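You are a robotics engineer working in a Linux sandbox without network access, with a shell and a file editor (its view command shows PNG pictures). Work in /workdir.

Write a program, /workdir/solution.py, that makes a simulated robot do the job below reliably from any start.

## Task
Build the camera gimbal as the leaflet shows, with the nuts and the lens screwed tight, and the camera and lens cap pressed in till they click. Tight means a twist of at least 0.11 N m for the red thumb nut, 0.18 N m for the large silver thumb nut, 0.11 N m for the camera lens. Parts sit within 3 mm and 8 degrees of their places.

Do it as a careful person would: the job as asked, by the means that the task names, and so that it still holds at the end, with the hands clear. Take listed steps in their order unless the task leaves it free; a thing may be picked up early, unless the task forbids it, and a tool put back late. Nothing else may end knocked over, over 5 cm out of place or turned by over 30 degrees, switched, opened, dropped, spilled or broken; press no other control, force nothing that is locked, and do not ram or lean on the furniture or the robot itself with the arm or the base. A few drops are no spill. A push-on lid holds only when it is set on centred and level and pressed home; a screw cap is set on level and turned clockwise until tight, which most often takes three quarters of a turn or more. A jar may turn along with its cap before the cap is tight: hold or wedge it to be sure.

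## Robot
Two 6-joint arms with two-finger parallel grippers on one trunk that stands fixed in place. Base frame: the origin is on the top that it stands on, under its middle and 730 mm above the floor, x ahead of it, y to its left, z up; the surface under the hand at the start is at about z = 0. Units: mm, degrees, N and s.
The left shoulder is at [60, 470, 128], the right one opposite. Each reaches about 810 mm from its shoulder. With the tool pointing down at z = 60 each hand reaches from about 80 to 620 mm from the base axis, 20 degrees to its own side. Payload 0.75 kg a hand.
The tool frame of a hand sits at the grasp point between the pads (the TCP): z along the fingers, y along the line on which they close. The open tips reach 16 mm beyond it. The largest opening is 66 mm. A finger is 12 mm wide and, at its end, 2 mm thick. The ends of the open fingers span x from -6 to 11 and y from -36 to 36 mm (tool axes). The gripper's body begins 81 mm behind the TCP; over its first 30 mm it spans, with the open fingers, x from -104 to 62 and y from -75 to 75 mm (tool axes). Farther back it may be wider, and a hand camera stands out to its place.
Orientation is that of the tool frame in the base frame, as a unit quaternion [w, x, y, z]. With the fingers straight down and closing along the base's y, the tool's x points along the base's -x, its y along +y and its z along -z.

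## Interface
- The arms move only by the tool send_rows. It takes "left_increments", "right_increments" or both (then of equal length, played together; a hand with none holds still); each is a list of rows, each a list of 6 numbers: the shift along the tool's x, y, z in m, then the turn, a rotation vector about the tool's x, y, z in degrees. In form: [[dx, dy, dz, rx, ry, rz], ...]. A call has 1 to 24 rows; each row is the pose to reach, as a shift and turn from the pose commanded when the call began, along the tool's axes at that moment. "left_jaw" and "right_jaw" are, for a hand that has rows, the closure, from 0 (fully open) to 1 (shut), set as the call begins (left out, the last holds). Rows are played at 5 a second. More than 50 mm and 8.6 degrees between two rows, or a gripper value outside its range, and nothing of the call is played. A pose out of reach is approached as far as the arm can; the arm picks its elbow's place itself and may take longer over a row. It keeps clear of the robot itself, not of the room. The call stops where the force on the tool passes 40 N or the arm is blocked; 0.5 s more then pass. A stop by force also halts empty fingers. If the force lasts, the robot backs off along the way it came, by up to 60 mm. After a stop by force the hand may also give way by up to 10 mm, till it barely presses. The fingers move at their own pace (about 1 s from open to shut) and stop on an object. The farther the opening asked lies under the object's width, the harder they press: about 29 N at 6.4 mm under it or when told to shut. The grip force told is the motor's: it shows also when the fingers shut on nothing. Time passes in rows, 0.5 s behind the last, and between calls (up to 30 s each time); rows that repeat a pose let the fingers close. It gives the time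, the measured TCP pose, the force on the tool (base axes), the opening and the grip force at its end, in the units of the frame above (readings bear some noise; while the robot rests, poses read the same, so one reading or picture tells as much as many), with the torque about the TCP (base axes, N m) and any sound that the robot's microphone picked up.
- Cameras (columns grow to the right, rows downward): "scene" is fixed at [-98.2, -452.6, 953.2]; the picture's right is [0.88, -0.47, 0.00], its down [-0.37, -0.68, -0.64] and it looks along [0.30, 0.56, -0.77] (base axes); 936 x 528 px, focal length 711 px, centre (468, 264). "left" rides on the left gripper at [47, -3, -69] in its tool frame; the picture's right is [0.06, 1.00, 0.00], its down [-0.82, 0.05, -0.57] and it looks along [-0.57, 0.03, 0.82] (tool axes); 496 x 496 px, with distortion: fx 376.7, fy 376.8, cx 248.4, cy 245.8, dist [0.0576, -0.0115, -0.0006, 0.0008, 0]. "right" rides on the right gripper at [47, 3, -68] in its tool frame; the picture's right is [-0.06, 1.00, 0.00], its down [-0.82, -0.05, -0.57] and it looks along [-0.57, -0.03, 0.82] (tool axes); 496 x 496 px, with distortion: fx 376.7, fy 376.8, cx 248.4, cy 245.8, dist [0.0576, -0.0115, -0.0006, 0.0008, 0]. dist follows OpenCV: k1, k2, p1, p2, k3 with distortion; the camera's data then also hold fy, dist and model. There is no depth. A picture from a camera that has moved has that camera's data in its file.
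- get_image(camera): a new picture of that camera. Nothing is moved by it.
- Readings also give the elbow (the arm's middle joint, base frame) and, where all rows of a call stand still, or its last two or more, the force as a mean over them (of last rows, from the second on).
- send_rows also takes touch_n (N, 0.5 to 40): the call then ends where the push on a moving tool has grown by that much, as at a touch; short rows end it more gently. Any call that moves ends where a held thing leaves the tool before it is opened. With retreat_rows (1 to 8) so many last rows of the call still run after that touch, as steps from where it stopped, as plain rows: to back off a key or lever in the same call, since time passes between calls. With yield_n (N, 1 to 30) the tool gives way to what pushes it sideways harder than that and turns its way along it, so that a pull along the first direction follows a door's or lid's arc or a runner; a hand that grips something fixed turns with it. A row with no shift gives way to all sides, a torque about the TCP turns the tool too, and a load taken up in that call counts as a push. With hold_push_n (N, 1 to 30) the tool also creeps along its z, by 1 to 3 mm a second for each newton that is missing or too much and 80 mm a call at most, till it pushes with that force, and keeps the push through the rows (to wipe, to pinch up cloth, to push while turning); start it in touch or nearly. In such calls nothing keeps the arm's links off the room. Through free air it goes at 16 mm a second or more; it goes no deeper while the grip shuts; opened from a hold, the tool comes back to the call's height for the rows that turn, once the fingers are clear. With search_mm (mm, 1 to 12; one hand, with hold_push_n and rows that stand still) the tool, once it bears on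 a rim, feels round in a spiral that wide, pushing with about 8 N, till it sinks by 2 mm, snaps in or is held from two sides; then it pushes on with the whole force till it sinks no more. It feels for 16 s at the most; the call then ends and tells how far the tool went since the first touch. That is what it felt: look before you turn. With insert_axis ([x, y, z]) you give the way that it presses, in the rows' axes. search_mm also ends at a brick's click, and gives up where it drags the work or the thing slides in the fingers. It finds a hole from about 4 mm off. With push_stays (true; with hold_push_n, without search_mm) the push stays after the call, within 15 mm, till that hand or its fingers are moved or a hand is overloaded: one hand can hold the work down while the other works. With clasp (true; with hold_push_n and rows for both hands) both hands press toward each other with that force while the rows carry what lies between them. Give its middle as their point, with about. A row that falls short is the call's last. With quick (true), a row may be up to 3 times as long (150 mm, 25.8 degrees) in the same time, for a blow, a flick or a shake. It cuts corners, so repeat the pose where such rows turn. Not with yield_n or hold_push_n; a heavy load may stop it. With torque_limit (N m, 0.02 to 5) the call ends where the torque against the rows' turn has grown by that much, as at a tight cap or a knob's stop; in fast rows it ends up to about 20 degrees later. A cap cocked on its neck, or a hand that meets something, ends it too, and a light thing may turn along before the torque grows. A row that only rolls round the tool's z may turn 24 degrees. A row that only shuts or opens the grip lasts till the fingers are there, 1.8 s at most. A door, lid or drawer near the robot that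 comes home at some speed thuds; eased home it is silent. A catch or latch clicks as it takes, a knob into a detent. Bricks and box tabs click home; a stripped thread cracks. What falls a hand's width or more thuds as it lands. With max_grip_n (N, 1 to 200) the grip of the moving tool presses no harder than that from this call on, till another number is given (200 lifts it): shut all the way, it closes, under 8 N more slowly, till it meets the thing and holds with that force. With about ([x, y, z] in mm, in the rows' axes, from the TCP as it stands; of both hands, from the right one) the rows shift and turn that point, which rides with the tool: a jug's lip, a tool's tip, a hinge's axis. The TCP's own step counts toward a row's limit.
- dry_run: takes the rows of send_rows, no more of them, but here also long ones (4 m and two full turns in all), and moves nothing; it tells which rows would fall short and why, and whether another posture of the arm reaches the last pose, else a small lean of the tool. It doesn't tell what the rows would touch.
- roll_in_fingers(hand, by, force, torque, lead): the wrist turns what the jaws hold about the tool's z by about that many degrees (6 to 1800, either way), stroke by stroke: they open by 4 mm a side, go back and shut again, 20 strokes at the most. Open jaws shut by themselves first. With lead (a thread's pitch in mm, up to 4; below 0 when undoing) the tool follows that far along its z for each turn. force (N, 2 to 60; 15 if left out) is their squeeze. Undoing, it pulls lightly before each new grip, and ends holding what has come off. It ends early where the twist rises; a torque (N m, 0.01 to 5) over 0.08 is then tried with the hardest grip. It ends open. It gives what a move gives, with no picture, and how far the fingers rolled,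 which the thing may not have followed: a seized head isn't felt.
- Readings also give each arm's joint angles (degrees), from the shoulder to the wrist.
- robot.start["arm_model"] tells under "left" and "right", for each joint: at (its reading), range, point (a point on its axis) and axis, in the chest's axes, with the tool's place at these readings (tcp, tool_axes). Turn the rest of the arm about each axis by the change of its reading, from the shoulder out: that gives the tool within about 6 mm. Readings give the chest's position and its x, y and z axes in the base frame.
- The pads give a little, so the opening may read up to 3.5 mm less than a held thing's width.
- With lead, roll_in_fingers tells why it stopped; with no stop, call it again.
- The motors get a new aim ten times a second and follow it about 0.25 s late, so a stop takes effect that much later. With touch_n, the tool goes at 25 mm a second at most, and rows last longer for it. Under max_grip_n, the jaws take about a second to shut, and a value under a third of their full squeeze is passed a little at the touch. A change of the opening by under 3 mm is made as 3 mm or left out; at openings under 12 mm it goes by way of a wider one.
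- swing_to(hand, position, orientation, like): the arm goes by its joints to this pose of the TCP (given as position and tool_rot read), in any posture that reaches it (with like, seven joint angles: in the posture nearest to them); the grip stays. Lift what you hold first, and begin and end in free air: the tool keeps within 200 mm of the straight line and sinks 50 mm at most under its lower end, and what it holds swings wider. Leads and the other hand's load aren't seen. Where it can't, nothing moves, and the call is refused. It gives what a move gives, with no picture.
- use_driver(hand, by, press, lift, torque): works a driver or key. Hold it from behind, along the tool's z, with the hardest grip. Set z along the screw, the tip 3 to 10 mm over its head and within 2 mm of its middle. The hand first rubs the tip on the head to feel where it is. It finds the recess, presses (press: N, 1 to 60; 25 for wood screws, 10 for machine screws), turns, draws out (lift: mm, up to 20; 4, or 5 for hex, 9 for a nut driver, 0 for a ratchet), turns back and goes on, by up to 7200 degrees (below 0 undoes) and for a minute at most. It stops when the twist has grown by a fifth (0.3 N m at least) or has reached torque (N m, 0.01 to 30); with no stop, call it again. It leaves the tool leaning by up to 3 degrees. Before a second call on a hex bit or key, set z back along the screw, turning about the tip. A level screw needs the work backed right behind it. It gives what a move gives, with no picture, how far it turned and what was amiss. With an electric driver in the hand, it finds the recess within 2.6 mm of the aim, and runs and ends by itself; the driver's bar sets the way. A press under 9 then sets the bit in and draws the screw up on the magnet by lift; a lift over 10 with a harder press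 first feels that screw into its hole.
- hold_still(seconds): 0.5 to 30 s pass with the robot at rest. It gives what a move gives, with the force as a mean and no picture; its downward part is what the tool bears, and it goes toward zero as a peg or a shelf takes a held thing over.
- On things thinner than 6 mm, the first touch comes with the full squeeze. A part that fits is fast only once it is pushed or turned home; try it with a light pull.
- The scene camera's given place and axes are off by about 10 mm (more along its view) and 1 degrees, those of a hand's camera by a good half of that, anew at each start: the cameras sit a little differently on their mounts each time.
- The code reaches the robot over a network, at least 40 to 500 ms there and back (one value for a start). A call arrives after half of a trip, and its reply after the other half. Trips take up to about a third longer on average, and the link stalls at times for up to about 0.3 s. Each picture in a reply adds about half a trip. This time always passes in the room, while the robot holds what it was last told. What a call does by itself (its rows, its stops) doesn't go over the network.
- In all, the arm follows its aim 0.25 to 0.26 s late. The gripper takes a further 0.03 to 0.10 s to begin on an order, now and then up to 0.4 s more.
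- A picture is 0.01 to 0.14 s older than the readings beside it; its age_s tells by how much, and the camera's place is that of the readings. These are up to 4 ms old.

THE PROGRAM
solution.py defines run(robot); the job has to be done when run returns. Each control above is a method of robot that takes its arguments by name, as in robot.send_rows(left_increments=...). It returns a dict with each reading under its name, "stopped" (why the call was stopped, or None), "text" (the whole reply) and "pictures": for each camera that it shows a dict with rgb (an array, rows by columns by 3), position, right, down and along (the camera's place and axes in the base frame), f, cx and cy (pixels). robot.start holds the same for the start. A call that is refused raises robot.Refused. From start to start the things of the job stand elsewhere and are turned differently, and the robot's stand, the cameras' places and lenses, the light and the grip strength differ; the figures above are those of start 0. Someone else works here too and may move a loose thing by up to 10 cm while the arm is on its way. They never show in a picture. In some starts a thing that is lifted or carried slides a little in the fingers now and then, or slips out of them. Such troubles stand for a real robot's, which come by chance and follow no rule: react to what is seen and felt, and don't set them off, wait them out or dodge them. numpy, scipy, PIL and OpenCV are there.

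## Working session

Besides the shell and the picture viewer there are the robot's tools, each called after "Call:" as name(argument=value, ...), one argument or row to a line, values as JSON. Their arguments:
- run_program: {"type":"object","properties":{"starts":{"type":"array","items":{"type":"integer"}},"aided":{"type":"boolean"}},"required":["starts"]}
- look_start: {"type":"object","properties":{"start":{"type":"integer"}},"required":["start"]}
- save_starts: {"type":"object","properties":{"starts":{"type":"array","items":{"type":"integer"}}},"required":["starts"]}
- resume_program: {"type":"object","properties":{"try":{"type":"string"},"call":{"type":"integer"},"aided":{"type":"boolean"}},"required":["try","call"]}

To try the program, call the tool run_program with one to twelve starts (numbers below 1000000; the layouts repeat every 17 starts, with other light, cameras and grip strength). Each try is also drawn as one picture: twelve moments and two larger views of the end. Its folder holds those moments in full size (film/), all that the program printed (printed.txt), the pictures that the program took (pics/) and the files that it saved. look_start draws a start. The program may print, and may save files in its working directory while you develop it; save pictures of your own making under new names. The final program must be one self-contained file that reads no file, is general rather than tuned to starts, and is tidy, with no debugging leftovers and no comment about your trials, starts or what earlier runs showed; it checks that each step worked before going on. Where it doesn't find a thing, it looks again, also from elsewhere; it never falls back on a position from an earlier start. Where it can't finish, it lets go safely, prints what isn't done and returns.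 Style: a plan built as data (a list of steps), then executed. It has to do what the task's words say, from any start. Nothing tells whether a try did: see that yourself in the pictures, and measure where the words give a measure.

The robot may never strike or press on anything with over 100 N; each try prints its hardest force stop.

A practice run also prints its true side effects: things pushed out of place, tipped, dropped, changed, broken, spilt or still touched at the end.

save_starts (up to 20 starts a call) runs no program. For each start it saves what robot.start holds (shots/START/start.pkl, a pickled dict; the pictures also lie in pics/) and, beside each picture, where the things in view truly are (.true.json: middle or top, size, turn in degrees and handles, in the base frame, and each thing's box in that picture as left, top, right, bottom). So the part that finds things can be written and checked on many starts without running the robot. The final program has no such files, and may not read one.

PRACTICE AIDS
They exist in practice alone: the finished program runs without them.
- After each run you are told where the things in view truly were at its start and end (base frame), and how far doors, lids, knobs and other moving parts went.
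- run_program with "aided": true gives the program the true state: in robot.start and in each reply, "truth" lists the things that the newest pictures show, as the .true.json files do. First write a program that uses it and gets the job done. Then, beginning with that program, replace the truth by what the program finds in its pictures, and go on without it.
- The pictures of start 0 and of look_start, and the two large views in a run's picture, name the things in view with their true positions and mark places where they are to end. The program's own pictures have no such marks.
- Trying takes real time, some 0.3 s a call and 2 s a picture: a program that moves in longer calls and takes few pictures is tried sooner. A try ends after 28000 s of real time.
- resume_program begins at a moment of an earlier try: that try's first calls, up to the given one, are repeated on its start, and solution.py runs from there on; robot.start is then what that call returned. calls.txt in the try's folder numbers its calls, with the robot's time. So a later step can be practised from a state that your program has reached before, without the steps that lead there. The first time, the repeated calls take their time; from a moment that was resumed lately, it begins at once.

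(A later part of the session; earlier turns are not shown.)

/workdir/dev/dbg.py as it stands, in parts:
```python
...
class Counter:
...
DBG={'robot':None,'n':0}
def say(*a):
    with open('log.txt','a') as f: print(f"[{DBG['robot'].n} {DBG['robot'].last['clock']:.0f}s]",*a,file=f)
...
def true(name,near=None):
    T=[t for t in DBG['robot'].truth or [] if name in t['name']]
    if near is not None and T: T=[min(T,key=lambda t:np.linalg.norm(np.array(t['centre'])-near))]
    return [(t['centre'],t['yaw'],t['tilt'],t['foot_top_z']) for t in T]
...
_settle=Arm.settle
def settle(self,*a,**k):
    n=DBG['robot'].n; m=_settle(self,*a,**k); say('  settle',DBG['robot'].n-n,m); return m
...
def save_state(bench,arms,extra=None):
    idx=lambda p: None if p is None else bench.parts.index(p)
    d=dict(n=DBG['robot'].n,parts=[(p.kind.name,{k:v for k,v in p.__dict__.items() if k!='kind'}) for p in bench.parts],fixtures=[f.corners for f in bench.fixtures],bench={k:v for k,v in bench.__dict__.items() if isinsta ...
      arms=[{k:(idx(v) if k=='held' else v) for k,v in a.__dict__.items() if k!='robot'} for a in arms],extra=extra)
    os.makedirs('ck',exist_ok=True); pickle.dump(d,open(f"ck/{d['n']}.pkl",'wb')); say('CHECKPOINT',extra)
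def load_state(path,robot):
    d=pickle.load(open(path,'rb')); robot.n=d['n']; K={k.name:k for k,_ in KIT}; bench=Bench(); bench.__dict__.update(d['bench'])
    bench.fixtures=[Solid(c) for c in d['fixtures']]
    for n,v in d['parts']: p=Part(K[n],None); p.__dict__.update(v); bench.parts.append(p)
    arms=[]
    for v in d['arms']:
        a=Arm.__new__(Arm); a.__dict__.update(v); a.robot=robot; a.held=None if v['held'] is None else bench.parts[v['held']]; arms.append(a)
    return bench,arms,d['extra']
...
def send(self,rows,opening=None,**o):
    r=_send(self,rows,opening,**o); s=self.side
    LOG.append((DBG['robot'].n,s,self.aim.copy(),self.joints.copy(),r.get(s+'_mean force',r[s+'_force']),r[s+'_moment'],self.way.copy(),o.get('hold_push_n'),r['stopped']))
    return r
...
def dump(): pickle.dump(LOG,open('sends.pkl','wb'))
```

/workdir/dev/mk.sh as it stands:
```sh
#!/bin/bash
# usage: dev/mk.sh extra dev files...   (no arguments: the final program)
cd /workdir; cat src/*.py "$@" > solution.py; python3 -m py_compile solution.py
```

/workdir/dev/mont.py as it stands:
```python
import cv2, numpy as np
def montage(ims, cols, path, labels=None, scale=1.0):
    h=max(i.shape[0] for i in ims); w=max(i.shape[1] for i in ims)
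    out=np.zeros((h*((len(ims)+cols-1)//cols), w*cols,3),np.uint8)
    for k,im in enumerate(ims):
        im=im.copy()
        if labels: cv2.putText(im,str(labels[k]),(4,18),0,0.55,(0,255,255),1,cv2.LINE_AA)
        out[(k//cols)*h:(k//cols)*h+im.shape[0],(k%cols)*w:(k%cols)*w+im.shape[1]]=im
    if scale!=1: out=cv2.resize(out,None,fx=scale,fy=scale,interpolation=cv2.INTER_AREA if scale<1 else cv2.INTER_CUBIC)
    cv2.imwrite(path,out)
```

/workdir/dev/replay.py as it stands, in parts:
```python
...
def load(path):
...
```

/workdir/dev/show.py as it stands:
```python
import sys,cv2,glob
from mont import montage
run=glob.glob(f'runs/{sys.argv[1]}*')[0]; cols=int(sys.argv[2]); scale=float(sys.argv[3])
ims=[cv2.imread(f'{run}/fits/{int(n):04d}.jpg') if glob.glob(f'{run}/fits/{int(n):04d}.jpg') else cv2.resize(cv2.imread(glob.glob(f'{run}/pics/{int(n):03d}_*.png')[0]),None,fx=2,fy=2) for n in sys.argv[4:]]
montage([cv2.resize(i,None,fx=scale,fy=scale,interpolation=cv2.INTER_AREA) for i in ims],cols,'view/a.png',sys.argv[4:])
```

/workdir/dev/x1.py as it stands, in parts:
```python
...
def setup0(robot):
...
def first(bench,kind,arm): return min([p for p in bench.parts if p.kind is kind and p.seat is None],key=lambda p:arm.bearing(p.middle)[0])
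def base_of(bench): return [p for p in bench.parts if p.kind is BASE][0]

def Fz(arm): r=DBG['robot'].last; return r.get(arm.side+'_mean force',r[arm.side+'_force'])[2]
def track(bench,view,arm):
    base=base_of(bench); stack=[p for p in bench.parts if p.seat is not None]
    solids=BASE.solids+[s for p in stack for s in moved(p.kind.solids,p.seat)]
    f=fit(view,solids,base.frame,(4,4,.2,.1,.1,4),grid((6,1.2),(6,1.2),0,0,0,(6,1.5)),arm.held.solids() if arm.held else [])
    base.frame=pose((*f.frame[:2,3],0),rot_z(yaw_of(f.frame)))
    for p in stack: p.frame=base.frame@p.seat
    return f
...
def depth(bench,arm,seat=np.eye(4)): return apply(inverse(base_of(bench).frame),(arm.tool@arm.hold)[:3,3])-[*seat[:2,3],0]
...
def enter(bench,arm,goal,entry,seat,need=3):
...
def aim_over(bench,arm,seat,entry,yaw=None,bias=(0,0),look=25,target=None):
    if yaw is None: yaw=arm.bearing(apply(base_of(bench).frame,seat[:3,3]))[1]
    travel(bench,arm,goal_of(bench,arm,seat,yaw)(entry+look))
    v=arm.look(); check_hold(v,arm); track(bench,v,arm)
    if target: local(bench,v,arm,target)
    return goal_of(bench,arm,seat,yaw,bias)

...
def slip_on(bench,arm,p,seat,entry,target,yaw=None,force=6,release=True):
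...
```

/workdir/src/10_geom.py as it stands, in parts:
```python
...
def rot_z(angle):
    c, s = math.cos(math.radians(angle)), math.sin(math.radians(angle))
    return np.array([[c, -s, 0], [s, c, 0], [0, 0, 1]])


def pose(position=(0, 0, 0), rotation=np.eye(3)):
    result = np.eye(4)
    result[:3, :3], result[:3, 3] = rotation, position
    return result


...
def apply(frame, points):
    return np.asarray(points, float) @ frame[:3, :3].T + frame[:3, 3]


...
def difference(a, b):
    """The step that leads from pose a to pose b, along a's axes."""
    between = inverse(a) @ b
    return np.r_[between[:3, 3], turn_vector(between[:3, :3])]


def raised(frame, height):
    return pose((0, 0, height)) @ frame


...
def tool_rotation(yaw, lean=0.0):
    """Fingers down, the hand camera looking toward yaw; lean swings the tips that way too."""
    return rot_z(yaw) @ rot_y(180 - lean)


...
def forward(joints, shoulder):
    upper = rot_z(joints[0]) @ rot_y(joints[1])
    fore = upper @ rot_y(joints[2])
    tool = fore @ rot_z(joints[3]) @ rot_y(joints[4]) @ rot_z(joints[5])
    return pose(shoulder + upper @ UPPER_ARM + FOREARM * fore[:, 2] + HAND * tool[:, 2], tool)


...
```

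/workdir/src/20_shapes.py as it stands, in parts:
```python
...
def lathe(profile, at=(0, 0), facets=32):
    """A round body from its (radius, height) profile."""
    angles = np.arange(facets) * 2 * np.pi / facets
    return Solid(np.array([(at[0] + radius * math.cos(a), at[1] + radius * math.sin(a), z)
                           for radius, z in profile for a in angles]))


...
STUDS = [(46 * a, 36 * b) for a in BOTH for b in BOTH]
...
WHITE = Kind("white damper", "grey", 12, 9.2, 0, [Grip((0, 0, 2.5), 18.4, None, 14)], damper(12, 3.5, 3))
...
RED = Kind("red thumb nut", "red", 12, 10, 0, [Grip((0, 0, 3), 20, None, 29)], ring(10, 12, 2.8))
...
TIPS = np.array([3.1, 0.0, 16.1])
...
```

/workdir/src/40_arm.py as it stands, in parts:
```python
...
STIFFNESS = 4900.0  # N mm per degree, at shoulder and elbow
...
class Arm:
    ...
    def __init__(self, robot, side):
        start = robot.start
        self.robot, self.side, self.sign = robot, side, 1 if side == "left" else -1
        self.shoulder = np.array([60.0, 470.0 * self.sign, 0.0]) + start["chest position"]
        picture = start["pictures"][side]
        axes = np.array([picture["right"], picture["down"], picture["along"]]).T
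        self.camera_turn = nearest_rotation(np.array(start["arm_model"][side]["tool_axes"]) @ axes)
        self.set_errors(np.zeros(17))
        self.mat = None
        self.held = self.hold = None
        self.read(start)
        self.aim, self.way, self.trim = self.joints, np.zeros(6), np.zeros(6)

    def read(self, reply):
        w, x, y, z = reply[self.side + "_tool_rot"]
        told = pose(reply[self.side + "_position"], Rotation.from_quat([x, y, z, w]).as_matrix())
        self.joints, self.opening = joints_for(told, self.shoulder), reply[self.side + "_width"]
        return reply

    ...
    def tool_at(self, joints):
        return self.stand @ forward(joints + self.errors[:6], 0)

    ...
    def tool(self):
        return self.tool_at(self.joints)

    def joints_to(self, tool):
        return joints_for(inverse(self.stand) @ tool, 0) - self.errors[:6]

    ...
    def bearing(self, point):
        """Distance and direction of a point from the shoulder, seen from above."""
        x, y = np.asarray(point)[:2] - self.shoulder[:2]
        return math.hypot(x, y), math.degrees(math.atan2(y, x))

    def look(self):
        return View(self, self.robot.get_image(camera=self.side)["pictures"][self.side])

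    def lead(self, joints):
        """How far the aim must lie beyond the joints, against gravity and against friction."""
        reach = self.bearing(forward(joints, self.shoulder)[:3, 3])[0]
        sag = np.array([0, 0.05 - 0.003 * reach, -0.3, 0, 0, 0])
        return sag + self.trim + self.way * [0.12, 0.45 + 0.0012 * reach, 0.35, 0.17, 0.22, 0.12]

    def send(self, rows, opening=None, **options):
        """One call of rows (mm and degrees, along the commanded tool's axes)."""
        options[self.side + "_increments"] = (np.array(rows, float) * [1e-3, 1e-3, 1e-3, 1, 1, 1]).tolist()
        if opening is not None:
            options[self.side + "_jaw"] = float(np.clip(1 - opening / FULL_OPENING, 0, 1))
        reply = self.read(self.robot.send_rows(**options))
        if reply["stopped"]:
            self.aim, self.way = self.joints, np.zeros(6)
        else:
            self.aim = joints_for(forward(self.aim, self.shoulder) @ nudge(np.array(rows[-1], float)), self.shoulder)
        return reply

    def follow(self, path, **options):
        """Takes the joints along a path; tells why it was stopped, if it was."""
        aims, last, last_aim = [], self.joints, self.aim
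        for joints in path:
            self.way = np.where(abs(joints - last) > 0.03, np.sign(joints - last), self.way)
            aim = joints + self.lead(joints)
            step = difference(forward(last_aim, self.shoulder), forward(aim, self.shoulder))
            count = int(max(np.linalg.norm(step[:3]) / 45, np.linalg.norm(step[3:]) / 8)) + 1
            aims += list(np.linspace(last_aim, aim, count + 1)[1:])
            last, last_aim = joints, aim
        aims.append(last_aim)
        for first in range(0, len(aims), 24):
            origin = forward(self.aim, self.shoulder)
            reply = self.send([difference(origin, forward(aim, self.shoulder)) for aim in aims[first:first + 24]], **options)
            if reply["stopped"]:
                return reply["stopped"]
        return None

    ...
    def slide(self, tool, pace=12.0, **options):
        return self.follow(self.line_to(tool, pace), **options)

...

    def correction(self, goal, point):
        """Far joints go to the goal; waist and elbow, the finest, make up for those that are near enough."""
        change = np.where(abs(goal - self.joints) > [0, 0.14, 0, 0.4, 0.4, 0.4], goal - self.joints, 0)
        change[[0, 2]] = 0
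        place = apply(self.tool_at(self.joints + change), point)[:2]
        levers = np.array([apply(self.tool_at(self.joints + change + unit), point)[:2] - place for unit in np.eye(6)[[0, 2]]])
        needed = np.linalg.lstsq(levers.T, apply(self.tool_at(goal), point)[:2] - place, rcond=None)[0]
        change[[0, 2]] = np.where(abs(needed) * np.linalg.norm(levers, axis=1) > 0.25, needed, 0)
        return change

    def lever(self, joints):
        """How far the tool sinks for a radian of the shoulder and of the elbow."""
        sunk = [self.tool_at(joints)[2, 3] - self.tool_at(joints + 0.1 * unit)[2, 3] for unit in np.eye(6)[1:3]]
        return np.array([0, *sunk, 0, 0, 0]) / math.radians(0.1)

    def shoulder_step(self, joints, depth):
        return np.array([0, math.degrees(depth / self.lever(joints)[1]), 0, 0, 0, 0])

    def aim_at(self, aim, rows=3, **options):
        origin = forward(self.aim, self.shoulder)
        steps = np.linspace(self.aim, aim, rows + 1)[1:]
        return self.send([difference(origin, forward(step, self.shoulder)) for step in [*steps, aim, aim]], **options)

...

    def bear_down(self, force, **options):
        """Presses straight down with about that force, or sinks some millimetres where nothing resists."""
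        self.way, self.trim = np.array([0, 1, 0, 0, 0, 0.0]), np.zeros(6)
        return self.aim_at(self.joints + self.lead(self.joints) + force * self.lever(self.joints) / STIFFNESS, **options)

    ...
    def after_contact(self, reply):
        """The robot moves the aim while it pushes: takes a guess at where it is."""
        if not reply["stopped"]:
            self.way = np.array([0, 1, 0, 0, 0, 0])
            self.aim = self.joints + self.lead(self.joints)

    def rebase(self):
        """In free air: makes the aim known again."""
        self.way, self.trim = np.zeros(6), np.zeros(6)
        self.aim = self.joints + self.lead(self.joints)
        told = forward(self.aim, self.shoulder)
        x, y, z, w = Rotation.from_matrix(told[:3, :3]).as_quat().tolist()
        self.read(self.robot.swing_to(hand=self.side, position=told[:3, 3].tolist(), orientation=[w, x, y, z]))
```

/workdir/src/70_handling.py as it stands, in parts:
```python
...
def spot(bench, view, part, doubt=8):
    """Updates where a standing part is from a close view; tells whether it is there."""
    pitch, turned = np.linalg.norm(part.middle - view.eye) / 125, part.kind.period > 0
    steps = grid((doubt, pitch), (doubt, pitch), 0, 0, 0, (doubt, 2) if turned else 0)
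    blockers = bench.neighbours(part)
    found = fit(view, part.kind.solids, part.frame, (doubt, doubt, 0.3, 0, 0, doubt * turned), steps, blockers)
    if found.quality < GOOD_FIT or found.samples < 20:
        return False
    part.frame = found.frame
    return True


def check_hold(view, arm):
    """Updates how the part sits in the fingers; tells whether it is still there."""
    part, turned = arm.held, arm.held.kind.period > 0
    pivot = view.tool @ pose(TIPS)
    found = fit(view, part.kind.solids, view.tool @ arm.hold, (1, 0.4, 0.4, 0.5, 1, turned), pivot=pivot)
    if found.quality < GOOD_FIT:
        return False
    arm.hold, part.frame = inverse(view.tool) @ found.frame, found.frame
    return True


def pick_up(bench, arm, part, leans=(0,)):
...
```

```bash
cd /workdir; python3 - <<'EOF'
import pickle,numpy as np
np.set_printoptions(suppress=True,precision=2,linewidth=200)
O=pickle.load(open('runs/019_start0/dips.pkl','rb'))
for m in range(3):
    o=[x for x in O if x[0]==m]; A=lambda i:np.array([x[i] for x in o])
    print(m,'calls',A(1).mean(),'miss',A(2).std(0),'recentre',A(3).mean(0),A(3).std(0),'drift',A(4).mean(0),A(4).std(0),abs(A(4)).max(0),'dz',A(5).mean().round(2),A(5).std().round(2),'total',(A(2)+A(4)).std(0))
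for x in O[:36:3]: print(x[1],x[4][:2],round(x[5],1),x[6],x[7])
EOF
```

```text
0 calls 2.65 miss [0.25 0.26 0.54] recentre [0. 0. 0.] [0. 0. 0.] drift [ 0.41  0.05 -0.03] [0.75 0.28 0.01] [1.92 0.62 0.04] dz 3.65 0.88 total [0.73 0.37 0.54]
1 calls 2.45 miss [0.28 0.26 0.54] recentre [ 0.06  0.03 -0.19] [0.47 0.2  0.46] drift [ 0.12 -0.04 -0.03] [0.48 0.25 0.01] [1.01 0.59 0.05] dz 3.36 0.67 total [0.47 0.39 0.54]
2 calls 2.95 miss [0.29 0.3  0.72] recentre [-0.12 -0.06 -0.27] [0.42 0.38 0.34] drift [-0.08 -0.14 -0.03] [0.36 0.34 0.01] [0.88 0.9  0.05] dz 3.55 0.7 total [0.42 0.47 0.72]
1 [0.   0.36] 4.6 [ 0.14 -1.95 -0.04 -0.17 -0.09  0.09] [ 0.12  0.5   0.26 -0.12 -0.36  0.28]
1 [-0.2  -0.14] 4.0 [ 0.06 -0.33 -0.02 -0.1  -0.09  0.27] [-0.06  0.45  0.13  0.08 -0.12 -0.08]
3 [0.57 0.37] 4.2 [ 0.23 -0.22  0.18 -0.24 -0.51  0.1 ] [ 0.09  0.51  0.25 -0.04 -0.51 -0.14]
1 [ 0.52 -0.22] 4.0 [-0.22 -0.43  0.07 -0.04 -0.3  -0.01] [-0.02  0.5   0.05 -0.02 -0.21  0.11]
2 [-0.07 -0.05] 4.5 [ 0.26 -0.16  0.   -0.24 -0.13  0.16] [-0.04  0.71  0.01  0.06 -0.   -0.06]
6 [0.36 0.29] 4.3 [ 0.22 -0.4   0.06 -0.22 -0.23  0.23] [ 0.06  0.49  0.15 -0.04 -0.3   0.07]
2 [ 0.66 -0.36] 3.8 [-0.21 -0.22  0.22  0.17 -0.51 -0.06] [-0.14  0.48  0.2   0.12 -0.45 -0.06]
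3 [ 1.92 -0.62] 2.1 [-0.25 -0.06 -0.93  0.23 -0.07 -0.06] [-0.23  0.46 -0.19  0.24 -0.25 -0.31]
3 [0.11 0.32] 3.6 [ 0.26 -0.18  0.02 -0.17 -0.21  0.12] [ 0.04  0.44  0.18  0.02 -0.28 -0.08]
1 [ 0.14 -0.09] 4.5 [ 0.09 -0.2   0.06  0.19 -0.29  0.08] [-0.04  0.5   0.27  0.05 -0.42 -0.05]
6 [0.9  0.38] 2.2 [ 0.19 -0.35 -0.6  -0.1  -0.17  0.01] [ 0.08  0.36 -0.09 -0.06 -0.12  0.1 ]
1 [1.47 0.09] 3.0 [ 0.09 -0.19 -0.61  0.   -0.18 -0.18] [-0.05  0.38  0.05  0.12 -0.46 -0.08]
```

```bash
cd /workdir; python3 - <<'EOF'
s=open('src/40_arm.py').read()
s=s.replace("self.aim, self.way, self.trim = self.joints, np.zeros(6), np.zeros(6)","self.aim, self.way = self.joints, np.zeros(6)")
s=s.replace("return sag + self.trim + self.way","return sag + self.way")
s=s.replace("self.way, self.trim = np.array([0, 1, 0, 0, 0, 0.0]), np.zeros(6)","self.way = np.array([0, 1, 0, 0, 0, 0])")
s=s.replace("self.way, self.trim = np.zeros(6), np.zeros(6)","self.way = np.zeros(6)")
a=s.index("    def settle("); b=s.index("    def correction(")
s=s[:a]+'''    def settle(self, tool, point=TIPS, within=0.4, tries=10):
        """Corrects the joints until, left to rest, they put a point of the tool where that pose has it."""
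        goal, trim = self.joints_to(tool), np.zeros(6)
        for attempt in range(tries):
            target = self.joints + self.correction(goal, point)
            self.way = np.where(abs(target - self.joints) > 0.03, np.sign(target - self.joints), 0)
            beyond = target + self.lead(target) + trim * abs(self.way)
            self.way = np.zeros(6)
            self.aim_at([beyond] * 3 + [target + self.lead(target)] * 2)
            trim = (trim + 0.6 * (target - self.joints)).clip(-1.5, 1.5)
            miss = apply(self.tool, point) - apply(tool, point)
            tilt = np.linalg.norm(difference(self.tool, tool)[3:])
            if np.hypot(*miss[:2]) < within * (1 + attempt / tries) and abs(miss[2]) < 1 and tilt < 0.8:
                break
        return miss

'''+s[b:]
a=s.index("    def aim_at("); b=s.index("    def bear_down(")
s=s[:a]+'''    def aim_at(self, aims, **options):
        origin = forward(self.aim, self.shoulder)
        return self.send([difference(origin, forward(aim, self.shoulder)) for aim in aims], **options)

    def dip(self, depth):
        """Lowers the tool by the shoulder alone, while the other joints rest; gives how far it went."""
        before, self.way = self.tool[2, 3], np.array([0, 1, 0, 0, 0, 0])
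        edge = self.joints + self.lead(self.joints)
        self.aim_at(edge + np.outer([0, 0.33, 0.67, 1, 1], self.shoulder_step(self.joints, depth)))
        return before - self.tool[2, 3]

'''+s[b:]
s=s.replace("return self.aim_at(self.joints + self.lead(self.joints) + force * self.lever(self.joints) / STIFFNESS, **options)","beyond = np.outer([0.33, 0.67, 1, 1, 1], force * self.lever(self.joints) / STIFFNESS)\n        return self.aim_at(self.joints + self.lead(self.joints) + beyond, **options)")
a=s.index("            origin = forward(self.aim, self.shoulder)\n            reply = self.send([difference(origin, forward(aim, self.shoulder)) for aim in aims[first"); b=s.index('            if reply["stopped"]:\n                return reply')
s=s[:a]+"            reply = self.aim_at(aims[first:first + 24], **options)\n"+s[b:]
open('src/40_arm.py','w').write(s)
EOF
cat > dev/e14.py <<'EOF'
def run(robot):
    robot=DBG['robot']=Counter(robot); bench,arms=setup0(robot); L,R=arms; L.rebase(); rng=np.random.default_rng(0); out=[]
    for k in range(40):
        r=rng.uniform(290,430); h=rng.uniform(-5,8); T=pose(L.shoulder*[1,1,0]+rot_z(h)@[r,0,110],tool_rotation(h+rng.uniform(-40,40)))
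        L.slide(raised(T,25)); L.slide(raised(T,1),pace=6); n=robot.n; m=L.settle(T); n=robot.n-n; q=L.joints.copy(); p0=apply(L.tool,TIPS)
        lag=L.aim-L.joints; dz=L.dip(4); p2=apply(L.tool,TIPS); pred=apply(L.tool_at(q+L.shoulder_step(q,p0[2]-p2[2])),TIPS)
        out.append((0,n,rot_z(-h)@m,m*0,rot_z(-h)@(p2-pred),dz,lag,L.joints-q))
    pickle.dump(out,open('dips.pkl','wb')); dump()
EOF
dev/mk.sh dev/dbg.py dev/x1.py dev/e14.py
cat > dev/t21.py <<'EOF'
import pickle,numpy as np,sys
np.set_printoptions(suppress=True,precision=2,linewidth=200)
o=pickle.load(open(sys.argv[1]+'/dips.pkl','rb')); A=lambda i:np.array([x[i] for x in o])
print('calls',A(1).mean(),A(1).max(),'miss',A(2).std(0),'drift',A(4).mean(0),A(4).std(0),abs(A(4)).max(0),'dz',A(5).mean().round(2),A(5).std().round(2),'total',(A(2)+A(4)).std(0))
print('dq',A(7).mean(0),A(7).std(0)); print(A(1))
EOF
```

```text
(no output)
```

Call:
run_program(
  starts=[0],
  aided=true,
)

```text
start 0: the program ran to its end; ended at 525 s after 273 calls; force stops 0; side effects: none; picture: runs/020_start0/film.png
truly, at the start (base frame, mm): gimbal mounting plate middle [267.0, 248.0, 24.0], turned 96.0 degrees; tall blue damper middle [299.0, 5.0, 8.0], turned 125.0 degrees; short white damper middle [357.0, 322.0, 6.0], turned 93.0 degrees; tall blue damper middle [224.0, -6.0, 8.0], turned -95.0 degrees; short white damper middle [136.0, 360.0, 6.0], turned -109.0 degrees; tall blue damper middle [351.0, -31.0, 8.0], turned 71.0 degrees; short white damper middle [375.0, 134.0, 6.0], turned 172.0 degrees; tall blue damper middle [431.0, 83.0, 8.0], turned 125.0 degrees; short white damper middle [343.0, 415.0, 6.0], turned 126.0 degrees; floating plate middle [462.0, 280.0, 20.0],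 turned -90.0 degrees; pan motor middle [479.0, 11.0, 10.0], turned -144.0 degrees; gimbal yoke middle [360.0, -121.0, 33.0], turned 138.0 degrees; red thumb nut middle [300.0, 379.0, 6.0], turned 64.0 degrees; red thumb nut middle [400.0, 28.0, 6.0], turned -59.0 degrees; red thumb nut middle [405.0, -35.0, 6.0], turned 101.0 degrees; red thumb nut middle [468.0, 411.0, 6.0], turned -3.0 degrees
truly, at the end (base frame, mm): gimbal mounting plate middle [267.0, 248.0, 24.0], turned 96.0 degrees; tall blue damper middle [299.0, 5.0, 8.0], turned 125.0 degrees; short white damper middle [357.0, 322.0, 6.0], turned 93.0 degrees; tall blue damper middle [224.0, -6.0, 8.0], turned -95.0 degrees; short white damper middle [136.0, 360.0, 6.0], turned -109.0 degrees; tall blue damper middle [351.0, -31.0, 8.0], turned 71.0 degrees; short white damper middle [375.0, 134.0, 6.0], turned 172.0 degrees; tall blue damper middle [431.0, 83.0, 8.0], turned 125.0 degrees; short white damper middle [343.0, 415.0, 6.0], turned 126.0 degrees; floating plate middle [462.0, 280.0, 20.0], turned -90.0 degrees; pan motor middle [479.0, 11.0, 10.0], turned -144.0 degrees; gimbal yoke middle [360.0, -121.0, 33.0], turned 138.0 degrees; red thumb nut middle [300.0, 379.0, 6.0], turned 64.0 degrees; red thumb nut middle [400.0, 28.0, 6.0], turned -59.0 degrees; red thumb nut middle [405.0, -35.0, 6.0], turned 101.0 degrees; red thumb nut middle [468.0, 411.0, 6.0], turned -3.0 degrees
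```

```bash
cd /workdir; python3 dev/t21.py runs/020_start0
```

```text
calls 3.8 10 miss [0.27 0.34 0.58] drift [ 0.17 -0.23 -0.03] [0.31 0.24 0.01] [1.04 0.91 0.05] dz 3.96 0.64 total [0.39 0.39 0.58]
dq [-0.02  0.61  0.03 -0.02 -0.09 -0.05] [0.04 0.14 0.08 0.06 0.11 0.1 ]
[ 7  7  1  2 10  2  2  2  2  4 10  6  2 10  3  7  2  3  1  8  5  2  1  6  2  6  1  2  1  5  4  2  1  2  6  2  3  5  4  1]
```

```bash
cd /workdir; sed -i 's/(1, 0.4, 0.4, 0.5, 1, turned)/(1, 0.4, 0.02, 0.05, 0.05, turned)/; s/(doubt, doubt, 0.3, 0, 0, doubt \* turned)/(doubt, doubt, 0, 0, 0, doubt * turned)/' src/70_handling.py
sed -i 's/(4,4,.2,.1,.1,4)/(4,4,0,0,0,4)/' dev/x1.py; sed -i 's/within=0.4, tries/within=0.45, tries/' src/40_arm.py
sed -i 's/^    try:$/    base_of(bench).frame[2,3]=0\n    try:/' dev/e13.py
dev/mk.sh dev/dbg.py dev/x1.py dev/e13.py
```

```text
(no output)
```

Call:
resume_program(
  try="016_start0",
  call=16,
)

```text
start 0: the program ran to its end; ended at 272 s after 134 calls; force stops 0; side effects: none; picture: runs/021_start0/film.png
truly, at the start (base frame, mm): gimbal mounting plate middle [267.0, 248.0, 24.0], turned 96.0 degrees; tall blue damper middle [299.0, 5.0, 8.0], turned 125.0 degrees; short white damper middle [357.0, 322.0, 6.0], turned 93.0 degrees; tall blue damper middle [224.0, -6.0, 8.0], turned -95.0 degrees; short white damper middle [136.0, 360.0, 6.0], turned -109.0 degrees; tall blue damper middle [351.0, -31.0, 8.0], turned 71.0 degrees; short white damper middle [375.0, 134.0, 6.0], turned 172.0 degrees; tall blue damper middle [431.0, 83.0, 8.0], turned 125.0 degrees; short white damper middle [343.0, 415.0, 6.0], turned 126.0 degrees; floating plate middle [462.0, 280.0, 20.0], turned -90.0 degrees; pan motor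 middle [479.0, 11.0, 10.0], turned -144.0 degrees; gimbal yoke middle [360.0, -121.0, 33.0], turned 138.0 degrees; red thumb nut middle [300.0, 379.0, 6.0], turned 64.0 degrees; red thumb nut middle [400.0, 28.0, 6.0], turned -59.0 degrees; red thumb nut middle [405.0, -35.0, 6.0], turned 101.0 degrees; red thumb nut middle [468.0, 411.0, 6.0], turned -3.0 degrees
truly, at the end (base frame, mm): gimbal mounting plate middle [228.0, 192.0, 24.0], turned 75.0 degrees; short white damper middle [357.0, 322.0, 6.0], turned 93.0 degrees; tall blue damper middle [205.0, 246.0, 14.0], turned -86.0 degrees; short white damper middle [136.0, 360.0, 6.0], turned -109.0 degrees; tall blue damper middle [250.0, 138.0, 14.0], turned 85.0 degrees; short white damper middle [375.0, 134.0, 6.0], turned 172.0 degrees; tall blue damper middle [181.0, 158.0, 14.0], turned 106.0 degrees; floating plate middle [227.0, 192.0, 42.0], turned -105.0 degrees; pan motor middle [479.0, 11.0, 10.0], turned -144.0 degrees; gimbal yoke middle [360.0, -121.0, 33.0], turned 138.0 degrees; red thumb nut middle [400.0, 28.0, 6.0], turned -59.0 degrees; red thumb nut middle [405.0, -35.0, 6.0], turned 101.0 degrees; large silver thumb nut middle [63.0, -73.0, 7.0], turned -72.0 degrees; survey camera middle [462.0, -90.0, 22.0], turned -94.0 degrees; camera lens middle [228.0, -116.0, 15.0], turned -75.0 degrees; lens cap middle [437.0, -244.0, 6.0], turned -83.0 degrees
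```

```bash
cd /workdir; grep -vE 'settle|fit spot|true' runs/021_start0/log.txt | cut -c1-150
```

```text
[25 42s]   fit check_hold q 0.72 n 83 at [207.68 244.55  72.23] moved [-0.17  0.11 -0.  ] [ 0. -0. -0.]
[25 42s]   fit track q 0.75 n 256 at [229.25 190.67  -0.  ] moved [ 0.11 -0.43 -0.  ] [-0.    0.   -0.45]
[25 42s]   fit local q 0.76 n 52 at [228.99 191.21  -0.  ] moved [-0.26  0.54 -0.  ] [-0. -0.  0.]
[31 53s] dip [ 0.18 -0.5  49.52] -> [ 0.58  0.34 46.01] F 0.4
[32 55s] dip 0 [ 0.64  0.78 44.4 ] F 3.0
[34 62s] dip 1 [ 1.36  0.95 40.8 ] F 1.1
[35 65s] slid [0.44 0.01 6.72] 2.1
[36 67s] home [ 0.65 -0.03  5.92] 5.03
[40 72s]   fit track q 0.69 n 297 at [228.71 192.3   -0.  ] moved [-0.28  1.08 -0.  ] [ 0.    0.   -0.25]
[50 92s]   fit check_hold q 0.74 n 80 at [276.14 226.28  71.77] moved [ 0.05 -0.01 -0.  ] [-0.  0. -0.]
[50 92s]   fit track q 0.68 n 137 at [228.87 192.25  -0.  ] moved [ 0.16 -0.05 -0.  ] [-0.   0.   0.2]
[50 92s]   fit local q 0.67 n 52 at [229.16 192.06  -0.  ] moved [ 0.29 -0.19 -0.  ] [ 0. -0. -0.]
[56 103s] dip [-0.24 -0.04 48.14] -> [ 0.26  0.21 45.14] F 1.6
[57 105s] dip 0 [ 0.34  0.6  43.04] F 1.1
[58 107s] slid [-0.48  0.24  6.76] 2.2
[59 109s] home [-0.25  0.65  5.76] 8.48
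[63 115s]   fit track q 0.67 n 171 at [228.57 192.05  -0.  ] moved [-0.59 -0.01 -0.  ] [-0.    0.   -0.17]
[77 142s]   fit check_hold q 0.78 n 80 at [182.91 157.35  71.12] moved [ 0.28 -0.94  0.  ] [ 0. -0.  0.]
[77 142s]   fit track q 0.72 n 157 at [228.53 192.36  -0.  ] moved [-0.04  0.31 -0.  ] [0.   0.   0.34]
[77 142s]   fit local q 0.78 n 52 at [228.53 192.45  -0.  ] moved [-0.    0.08 -0.  ] [-0. -0. -0.]
[81 149s] dip [-0.56 -0.41 48.11] -> [-0.39 -0.18 45.09] F 1.0
[82 151s] dip 0 [-0.2  -0.02 42.69] F 0.1
[83 153s] slid [-0.62  0.22  7.31] 2.2
[84 155s] home [0.2  0.59 5.81] 4.96
[88 161s]   fit track q 0.70 n 197 at [228.52 193.12   0.  ] moved [-0.01  0.67  0.  ] [-0.    0.   -0.39]
[100 185s]   fit check_hold q 0.73 n 83 at [251.21 139.25  72.07] moved [-0.16  0.21 -0.  ] [0. 0. 0.]
[100 185s]   fit track q 0.80 n 139 at [228.67 193.04  -0.  ] moved [ 0.15 -0.07 -0.  ] [ 0.   -0.   -0.35]
[100 185s]   fit local q 0.74 n 52 at [228.88 192.43  -0.  ] moved [ 0.2  -0.62 -0.  ] [-0. -0. -0.]
[104 193s] dip [ 0.07 -0.56 49.13] -> [-0.05 -0.09 46.11] F 1.0
[105 195s] dip 0 [ 0.13  0.18 44.21] F 0.7
[107 202s] dip 1 [-0.1   0.2  42.41] F 1.6
[108 205s] slid [-0.36  0.38  5.87] 7.3
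[109 207s] home [-0.36  0.38  5.77] 11.36
[113 212s]   fit track q 0.76 n 204 at [228.2  192.33  -0.  ] moved [-0.68 -0.1  -0.  ] [ 0.   -0.    0.65]
[113 212s] CHECKPOINT blue
[115 215s]   fit track q 0.71 n 579 at [227.88 192.06  -0.  ] moved [-0.31 -0.27 -0.  ] [0.   0.   0.14]
[117 217s]   fit track q 0.69 n 364 at [227.25 191.65  -0.  ] moved [-0.63 -0.41 -0.  ] [0.   0.   0.18]
[126 233s]   fit check_hold q 0.61 n 224 at [226.52 191.12  59.83] moved [0.13 0.2  0.01] [ 0.07 -0.02 -0.36]
[126 233s] CHECKPOINT floatheld
[131 240s]   fit check_hold q 0.53 n 222 at [227.14 191.17  48.82] moved [-0.02  0.12  0.01] [ 0.06 -0.02  0.13]
[131 240s]   fit run q -0.02 n 119 at [227.25 191.65  -0.  ] moved [ 0.  0. -0.] [-0.  0. -0.]
[142 260s] dip [-0.56 -1.04 49.71] -> [ 0.65 -0.61 45.44] F 0.3
[143 262s] dip 0 [ 1.27 -0.2  42.46] F 0.2
[145 264s] slid [-0.19 -0.42 23.19] 0.9
[146 266s] home [ 0.65  0.05 21.8 ] 4.94
[150 271s]   fit track q 0.61 n 385 at [227.72 191.55   0.  ] moved [ 0.46 -0.1   0.  ] [ 0.   -0.   -0.17]
[150 271s] CHECKPOINT float
```

```bash
cd /workdir; python3 dev/show.py 021 4 0.5 117 126 131 150
```

```text
(no output)
```

View /workdir/view/a.png

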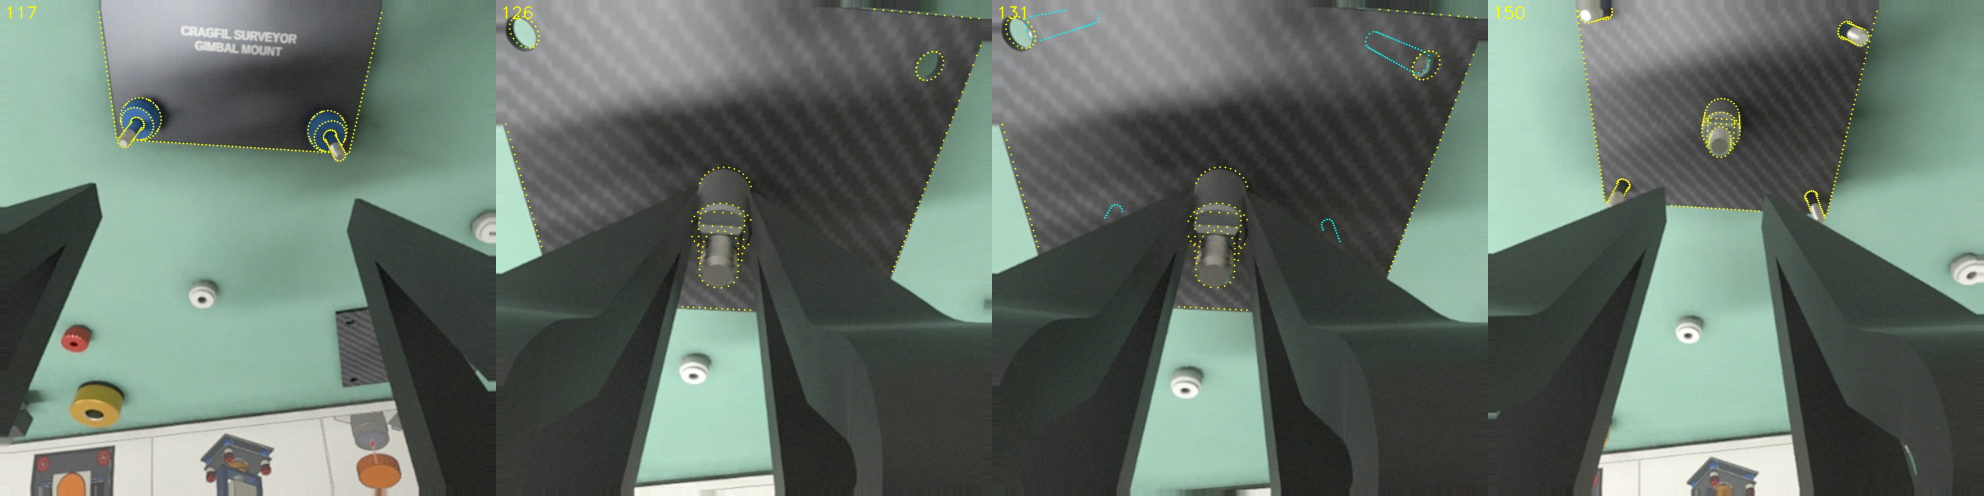

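```bash
cd /workdir; cat >> dev/x1.py <<'EOF'
def stud_top(i,z): return [lathe([(2.5,z),(2.5,46.4),(2,47)],STUDS[i],12)]
def Mz(arm): r=DBG['robot'].last; return r[arm.side+'_moment'][2]
def roll(arm,by,pace=20,**o):
    n=int(abs(by)/pace+.99); return arm.send([[0,0,0,0,0,by*k/n] for k in [*range(1,n+1),n]],**o)
EOF
cat > dev/e15.py <<'EOF'
def run(robot):
    robot=DBG['robot']=Counter(robot); bench,arms,_=load_state('/workdir/runs/021_start0/ck/150.pkl',robot); L,R=arms
    for i,stud in enumerate(STUDS):
        p=first(bench,WHITE,L); pick_up(bench,L,p,(0,15)); slip_on(bench,L,p,pose((*stud,25)),47,stud_top(i,25))
    save_state(bench,arms,'white')
    i=0; p=first(bench,RED,L); pick_up(bench,L,p,(0,15)); seat=pose((*STUDS[i],37))
    h=L.bearing(apply(base_of(bench).frame,seat[:3,3]))[1]
    goal=aim_over(bench,L,seat,47,yaw=h+120,target=stud_top(i,37)); enter(bench,L,goal,47,seat); L.look(); save_state(bench,arms,'redon')
    for k in range(8):
        L.bear_down(4); roll(L,30); say('rolled',L.joints[5].round(1),depth(bench,L,seat),Fz(L),Mz(L))
    save_state(bench,arms,'redturned'); dump()
EOF
dev/mk.sh dev/dbg.py dev/x1.py dev/e15.py
```

```text
(no output)
```

Call:
resume_program(
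  try="021_start0",
  call=150,
)

```text
start 0: the program crashed; ended at 275 s after 1 calls; force stops 0; side effects: none; picture: runs/022_start0/film.png
truly, at the start (base frame, mm): gimbal mounting plate middle [267.0, 248.0, 24.0], turned 96.0 degrees; tall blue damper middle [299.0, 5.0, 8.0], turned 125.0 degrees; short white damper middle [357.0, 322.0, 6.0], turned 93.0 degrees; tall blue damper middle [224.0, -6.0, 8.0], turned -95.0 degrees; short white damper middle [136.0, 360.0, 6.0], turned -109.0 degrees; tall blue damper middle [351.0, -31.0, 8.0], turned 71.0 degrees; short white damper middle [375.0, 134.0, 6.0], turned 172.0 degrees; tall blue damper middle [431.0, 83.0, 8.0], turned 125.0 degrees; short white damper middle [343.0, 415.0, 6.0], turned 126.0 degrees; floating plate middle [462.0, 280.0, 20.0], turned -90.0 degrees; pan motor middle [479.0, 11.0, 10.0], turned -144.0 degrees; gimbal yoke middle [360.0, -121.0, 33.0], turned 138.0 degrees; red thumb nut middle [300.0, 379.0, 6.0], turned 64.0 degrees; red thumb nut middle [400.0, 28.0, 6.0], turned -59.0 degrees; red thumb nut middle [405.0, -35.0, 6.0], turned 101.0 degrees; red thumb nut middle [468.0, 411.0, 6.0], turned -3.0 degrees
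truly, at the end (base frame, mm): gimbal mounting plate middle [228.0, 192.0, 24.0], turned 75.0 degrees; short white damper middle [357.0, 322.0, 6.0], turned 93.0 degrees; tall blue damper middle [205.0, 246.0, 14.0], turned -86.0 degrees; short white damper middle [136.0, 360.0, 6.0], turned -109.0 degrees; tall blue damper middle [250.0, 138.0, 14.0], turned 85.0 degrees; short white damper middle [375.0, 134.0, 6.0], turned 172.0 degrees; tall blue damper middle [181.0, 158.0, 14.0], turned 106.0 degrees; short white damper middle [343.0, 415.0, 6.0], turned 126.0 degrees; floating plate middle [227.0, 192.0, 42.0], turned -105.0 degrees; pan motor middle [479.0, 11.0, 10.0], turned -144.0 degrees; gimbal yoke middle [360.0, -121.0, 33.0], turned 138.0 degrees; red thumb nut middle [300.0, 379.0, 6.0], turned 64.0 degrees; red thumb nut middle [400.0, 28.0, 6.0], turned -59.0 degrees; red thumb nut middle [405.0, -35.0, 6.0], turned 101.0 degrees; red thumb nut middle [468.0, 411.0, 6.0], turned -3.0 degrees; large silver thumb nut middle [63.0, -73.0, 7.0], turned -72.0 degrees
Traceback (most recent call last):
  File "solution.py", line 1142, in run
    p=first(bench,WHITE,L); pick_up(bench,L,p,(0,15)); slip_on(bench,L,p,pose((*stud,25)),47,stud_top(i,25))
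                            ~~~~~~~^^^^^^^^^^^^^^^^^^
  File "solution.py", line 975, in pick_up
    travel(bench, arm, raised(grasp_pose(part.frame, grasp), rise), opening=jaw_room(grasp.grip))
    ~~~~~~^^^^^^^^^^^^^^^^^^^^^^^^^^^^^^^^^^^^^^^^^^^^^^^^^^^^^^^^^^^^^^^^^^^^^^^^^^^^^^^^^^^^^^^
  File "solution.py", line 759, in travel
    raise Setback(f"the {arm.side} hand was stopped on its way: {stopped}")
<run_path>.Setback: the left hand was stopped on its way: stopped in row 11 (left hand): the arm was blocked (arm near the robot's body); the commanded pose is now the measured one
```

```bash
cd /workdir; grep -vE 'settle|fit spot|true' runs/022_start0/log.txt | cut -c1-130
```

```text
[151 275s]   > send_rows {'left_jaw': 0.4484848484848485} ["stopped in row 11 (left hand): the arm was blocked (arm near the robot
```

```bash
cd /workdir; python3 - <<'EOF'
import json,glob,numpy as np
for s in range(17):
    T={}
    for f in glob.glob(f'shots/{s}/pics/*.true.json'):
        for t in json.load(open(f))['things']: T[(t['name'],*t['centre'])]=t
    d=sorted((round(np.hypot(t['centre'][0]-60,abs(t['centre'][1])-470)),t['name'][:12],t['centre'][:2]) for t in T.values())
    p=sorted((round(np.hypot(*t['centre'][:2])),t['name'][:12]) for t in T.values())
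    print(s,len(T),d[:2],d[-1],p[0])
EOF
cat > dev/e16.py <<'EOF'
def run(robot):
    robot=DBG['robot']=Counter(robot); bench,arms=setup0(robot); L,R=arms; L.rebase(); out=[]
    for h in (-55,0):
      for r in (90,110,130,150,170,190):
        for lean in (0,):
            row=''
            for roll in range(-150,151,30):
                ok=''
                for z in (20,70):
                    T=pose(L.shoulder*[1,1,0]+rot_z(h)@[r,0,z],tool_rotation(h+roll,lean)); A=pose(L.shoulder*[1,1,0]+rot_z(h)@[290,0,z],T[:3,:3])
                    o=forward(L.aim,L.shoulder); rows=[(difference(o,X)*[1e-3,1e-3,1e-3,1,1,1]).tolist() for X in (A,T)]
                    t=robot.r.dry_run(left_increments=rows); out.append((h,r,lean,roll,z,t))
    pickle.dump(out,open('dry.pkl','wb'))
EOF
dev/mk.sh dev/dbg.py dev/x1.py dev/e16.py
```

```text
0 16 [(134, 'short white ', [136.0, 360.0]), (257, 'red thumb nu', [300.0, 379.0])] (621, 'pan motor', [479.0, 11.0]) (224, 'tall blue da')
1 16 [(214, 'pan motor', [180.0, -293.0]), (227, 'short white ', [274.0, 395.0])] (496, 'tall blue da', [441.0, 152.0]) (224, 'red thumb nu')
2 16 [(189, 'tall blue da', [199.0, 342.0]), (228, 'red thumb nu', [114.0, 248.0])] (504, 'tall blue da', [438.0, 136.0]) (127, 'tall blue da')
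3 16 [(225, 'short white ', [163.0, 270.0]), (226, 'short white ', [83.0, 245.0])] (633, 'tall blue da', [494.0, -9.0]) (256, 'pan motor')
4 16 [(206, 'tall blue da', [132.0, 277.0]), (218, 'red thumb nu', [202.0, 305.0])] (540, 'gimbal mount', [377.0, -33.0]) (166, 'short white ')
5 16 [(156, 'red thumb nu', [208.0, 421.0]), (164, 'short white ', [153.0, 335.0])] (596, 'short white ', [435.0, -7.0]) (129, 'tall blue da')
6 16 [(243, 'short white ', [165.0, 251.0]), (244, 'tall blue da', [286.0, 377.0])] (547, 'gimbal mount', [365.0, 16.0]) (155, 'gimbal yoke')
7 16 [(153, 'tall blue da', [138.0, 338.0]), (163, 'red thumb nu', [188.0, 369.0])] (495, 'gimbal mount', [327.0, -53.0]) (160, 'short white ')
8 16 [(304, 'red thumb nu', [268.0, 248.0]), (368, 'short white ', [411.0, 359.0])] (584, 'tall blue da', [463.0, -48.0]) (117, 'red thumb nu')
9 16 [(132, 'tall blue da', [176.0, 534.0]), (135, 'red thumb nu', [193.0, 447.0])] (536, 'red thumb nu', [434.0, 86.0]) (214, 'gimbal yoke')
10 16 [(146, 'tall blue da', [199.0, 425.0]), (200, 'tall blue da', [177.0, 308.0])] (573, 'red thumb nu', [429.0, -31.0]) (130, 'pan motor')
11 16 [(163, 'red thumb nu', [217.0, 425.0]), (200, 'tall blue da', [224.0, 356.0])] (470, 'red thumb nu', [121.0, 4.0]) (121, 'red thumb nu')
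12 16 [(165, 'short white ', [222.0, 501.0]), (184, 'red thumb nu', [200.0, 350.0])] (602, 'gimbal mount', [447.0, 9.0]) (227, 'red thumb nu')
13 16 [(189, 'red thumb nu', [159.0, 309.0]), (214, 'short white ', [240.0, 354.0])] (595, 'large silver', [438.0, 11.0]) (201, 'red thumb nu')
14 16 [(211, 'short white ', [162.0, 285.0]), (235, 'tall blue da', [266.0, 356.0])] (634, 'red thumb nu', [501.0, 14.0]) (155, 'red thumb nu')
15 16 [(135, 'tall blue da', [172.0, 394.0]), (214, 'gimbal mount', [128.0, 267.0])] (561, 'short white ', [436.0, 54.0]) (130, 'tall blue da')
16 16 [(257, 'tall blue da', [295.0, 366.0]), (260, 'red thumb nu', [221.0, 266.0])] (596, 'red thumb nu', [447.0, 17.0]) (147, 'tall blue da')
```

Call:
run_program(
  starts=[0],
  aided=true,
)

```text
start 0: the program ran to its end; ended at 76 s after 265 calls; force stops 0; side effects: none; picture: runs/023_start0/film.png
truly, at the start (base frame, mm): gimbal mounting plate middle [267.0, 248.0, 24.0], turned 96.0 degrees; tall blue damper middle [299.0, 5.0, 8.0], turned 125.0 degrees; short white damper middle [357.0, 322.0, 6.0], turned 93.0 degrees; tall blue damper middle [224.0, -6.0, 8.0], turned -95.0 degrees; short white damper middle [136.0, 360.0, 6.0], turned -109.0 degrees; tall blue damper middle [351.0, -31.0, 8.0], turned 71.0 degrees; short white damper middle [375.0, 134.0, 6.0], turned 172.0 degrees; tall blue damper middle [431.0, 83.0, 8.0], turned 125.0 degrees; short white damper middle [343.0, 415.0, 6.0], turned 126.0 degrees; floating plate middle [462.0, 280.0, 20.0], turned -90.0 degrees; pan motor middle [479.0, 11.0, 10.0], turned -144.0 degrees; gimbal yoke middle [360.0, -121.0, 33.0], turned 138.0 degrees; red thumb nut middle [300.0, 379.0, 6.0],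 turned 64.0 degrees; red thumb nut middle [400.0, 28.0, 6.0], turned -59.0 degrees; red thumb nut middle [405.0, -35.0, 6.0], turned 101.0 degrees; red thumb nut middle [468.0, 411.0, 6.0], turned -3.0 degrees
truly, at the end (base frame, mm): gimbal mounting plate middle [267.0, 248.0, 24.0], turned 96.0 degrees; tall blue damper middle [299.0, 5.0, 8.0], turned 125.0 degrees; short white damper middle [357.0, 322.0, 6.0], turned 93.0 degrees; tall blue damper middle [224.0, -6.0, 8.0], turned -95.0 degrees; short white damper middle [136.0, 360.0, 6.0], turned -109.0 degrees; tall blue damper middle [351.0, -31.0, 8.0], turned 71.0 degrees; short white damper middle [375.0, 134.0, 6.0], turned 172.0 degrees; tall blue damper middle [431.0, 83.0, 8.0], turned 125.0 degrees; short white damper middle [343.0, 415.0, 6.0], turned 126.0 degrees; floating plate middle [462.0, 280.0, 20.0], turned -90.0 degrees; pan motor middle [479.0, 11.0, 10.0], turned -144.0 degrees; gimbal yoke middle [360.0, -121.0, 33.0], turned 138.0 degrees; red thumb nut middle [300.0, 379.0, 6.0], turned 64.0 degrees; red thumb nut middle [400.0, 28.0, 6.0], turned -59.0 degrees; red thumb nut middle [405.0, -35.0, 6.0], turned 101.0 degrees; red thumb nut middle [468.0, 411.0, 6.0], turned -3.0 degrees
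```

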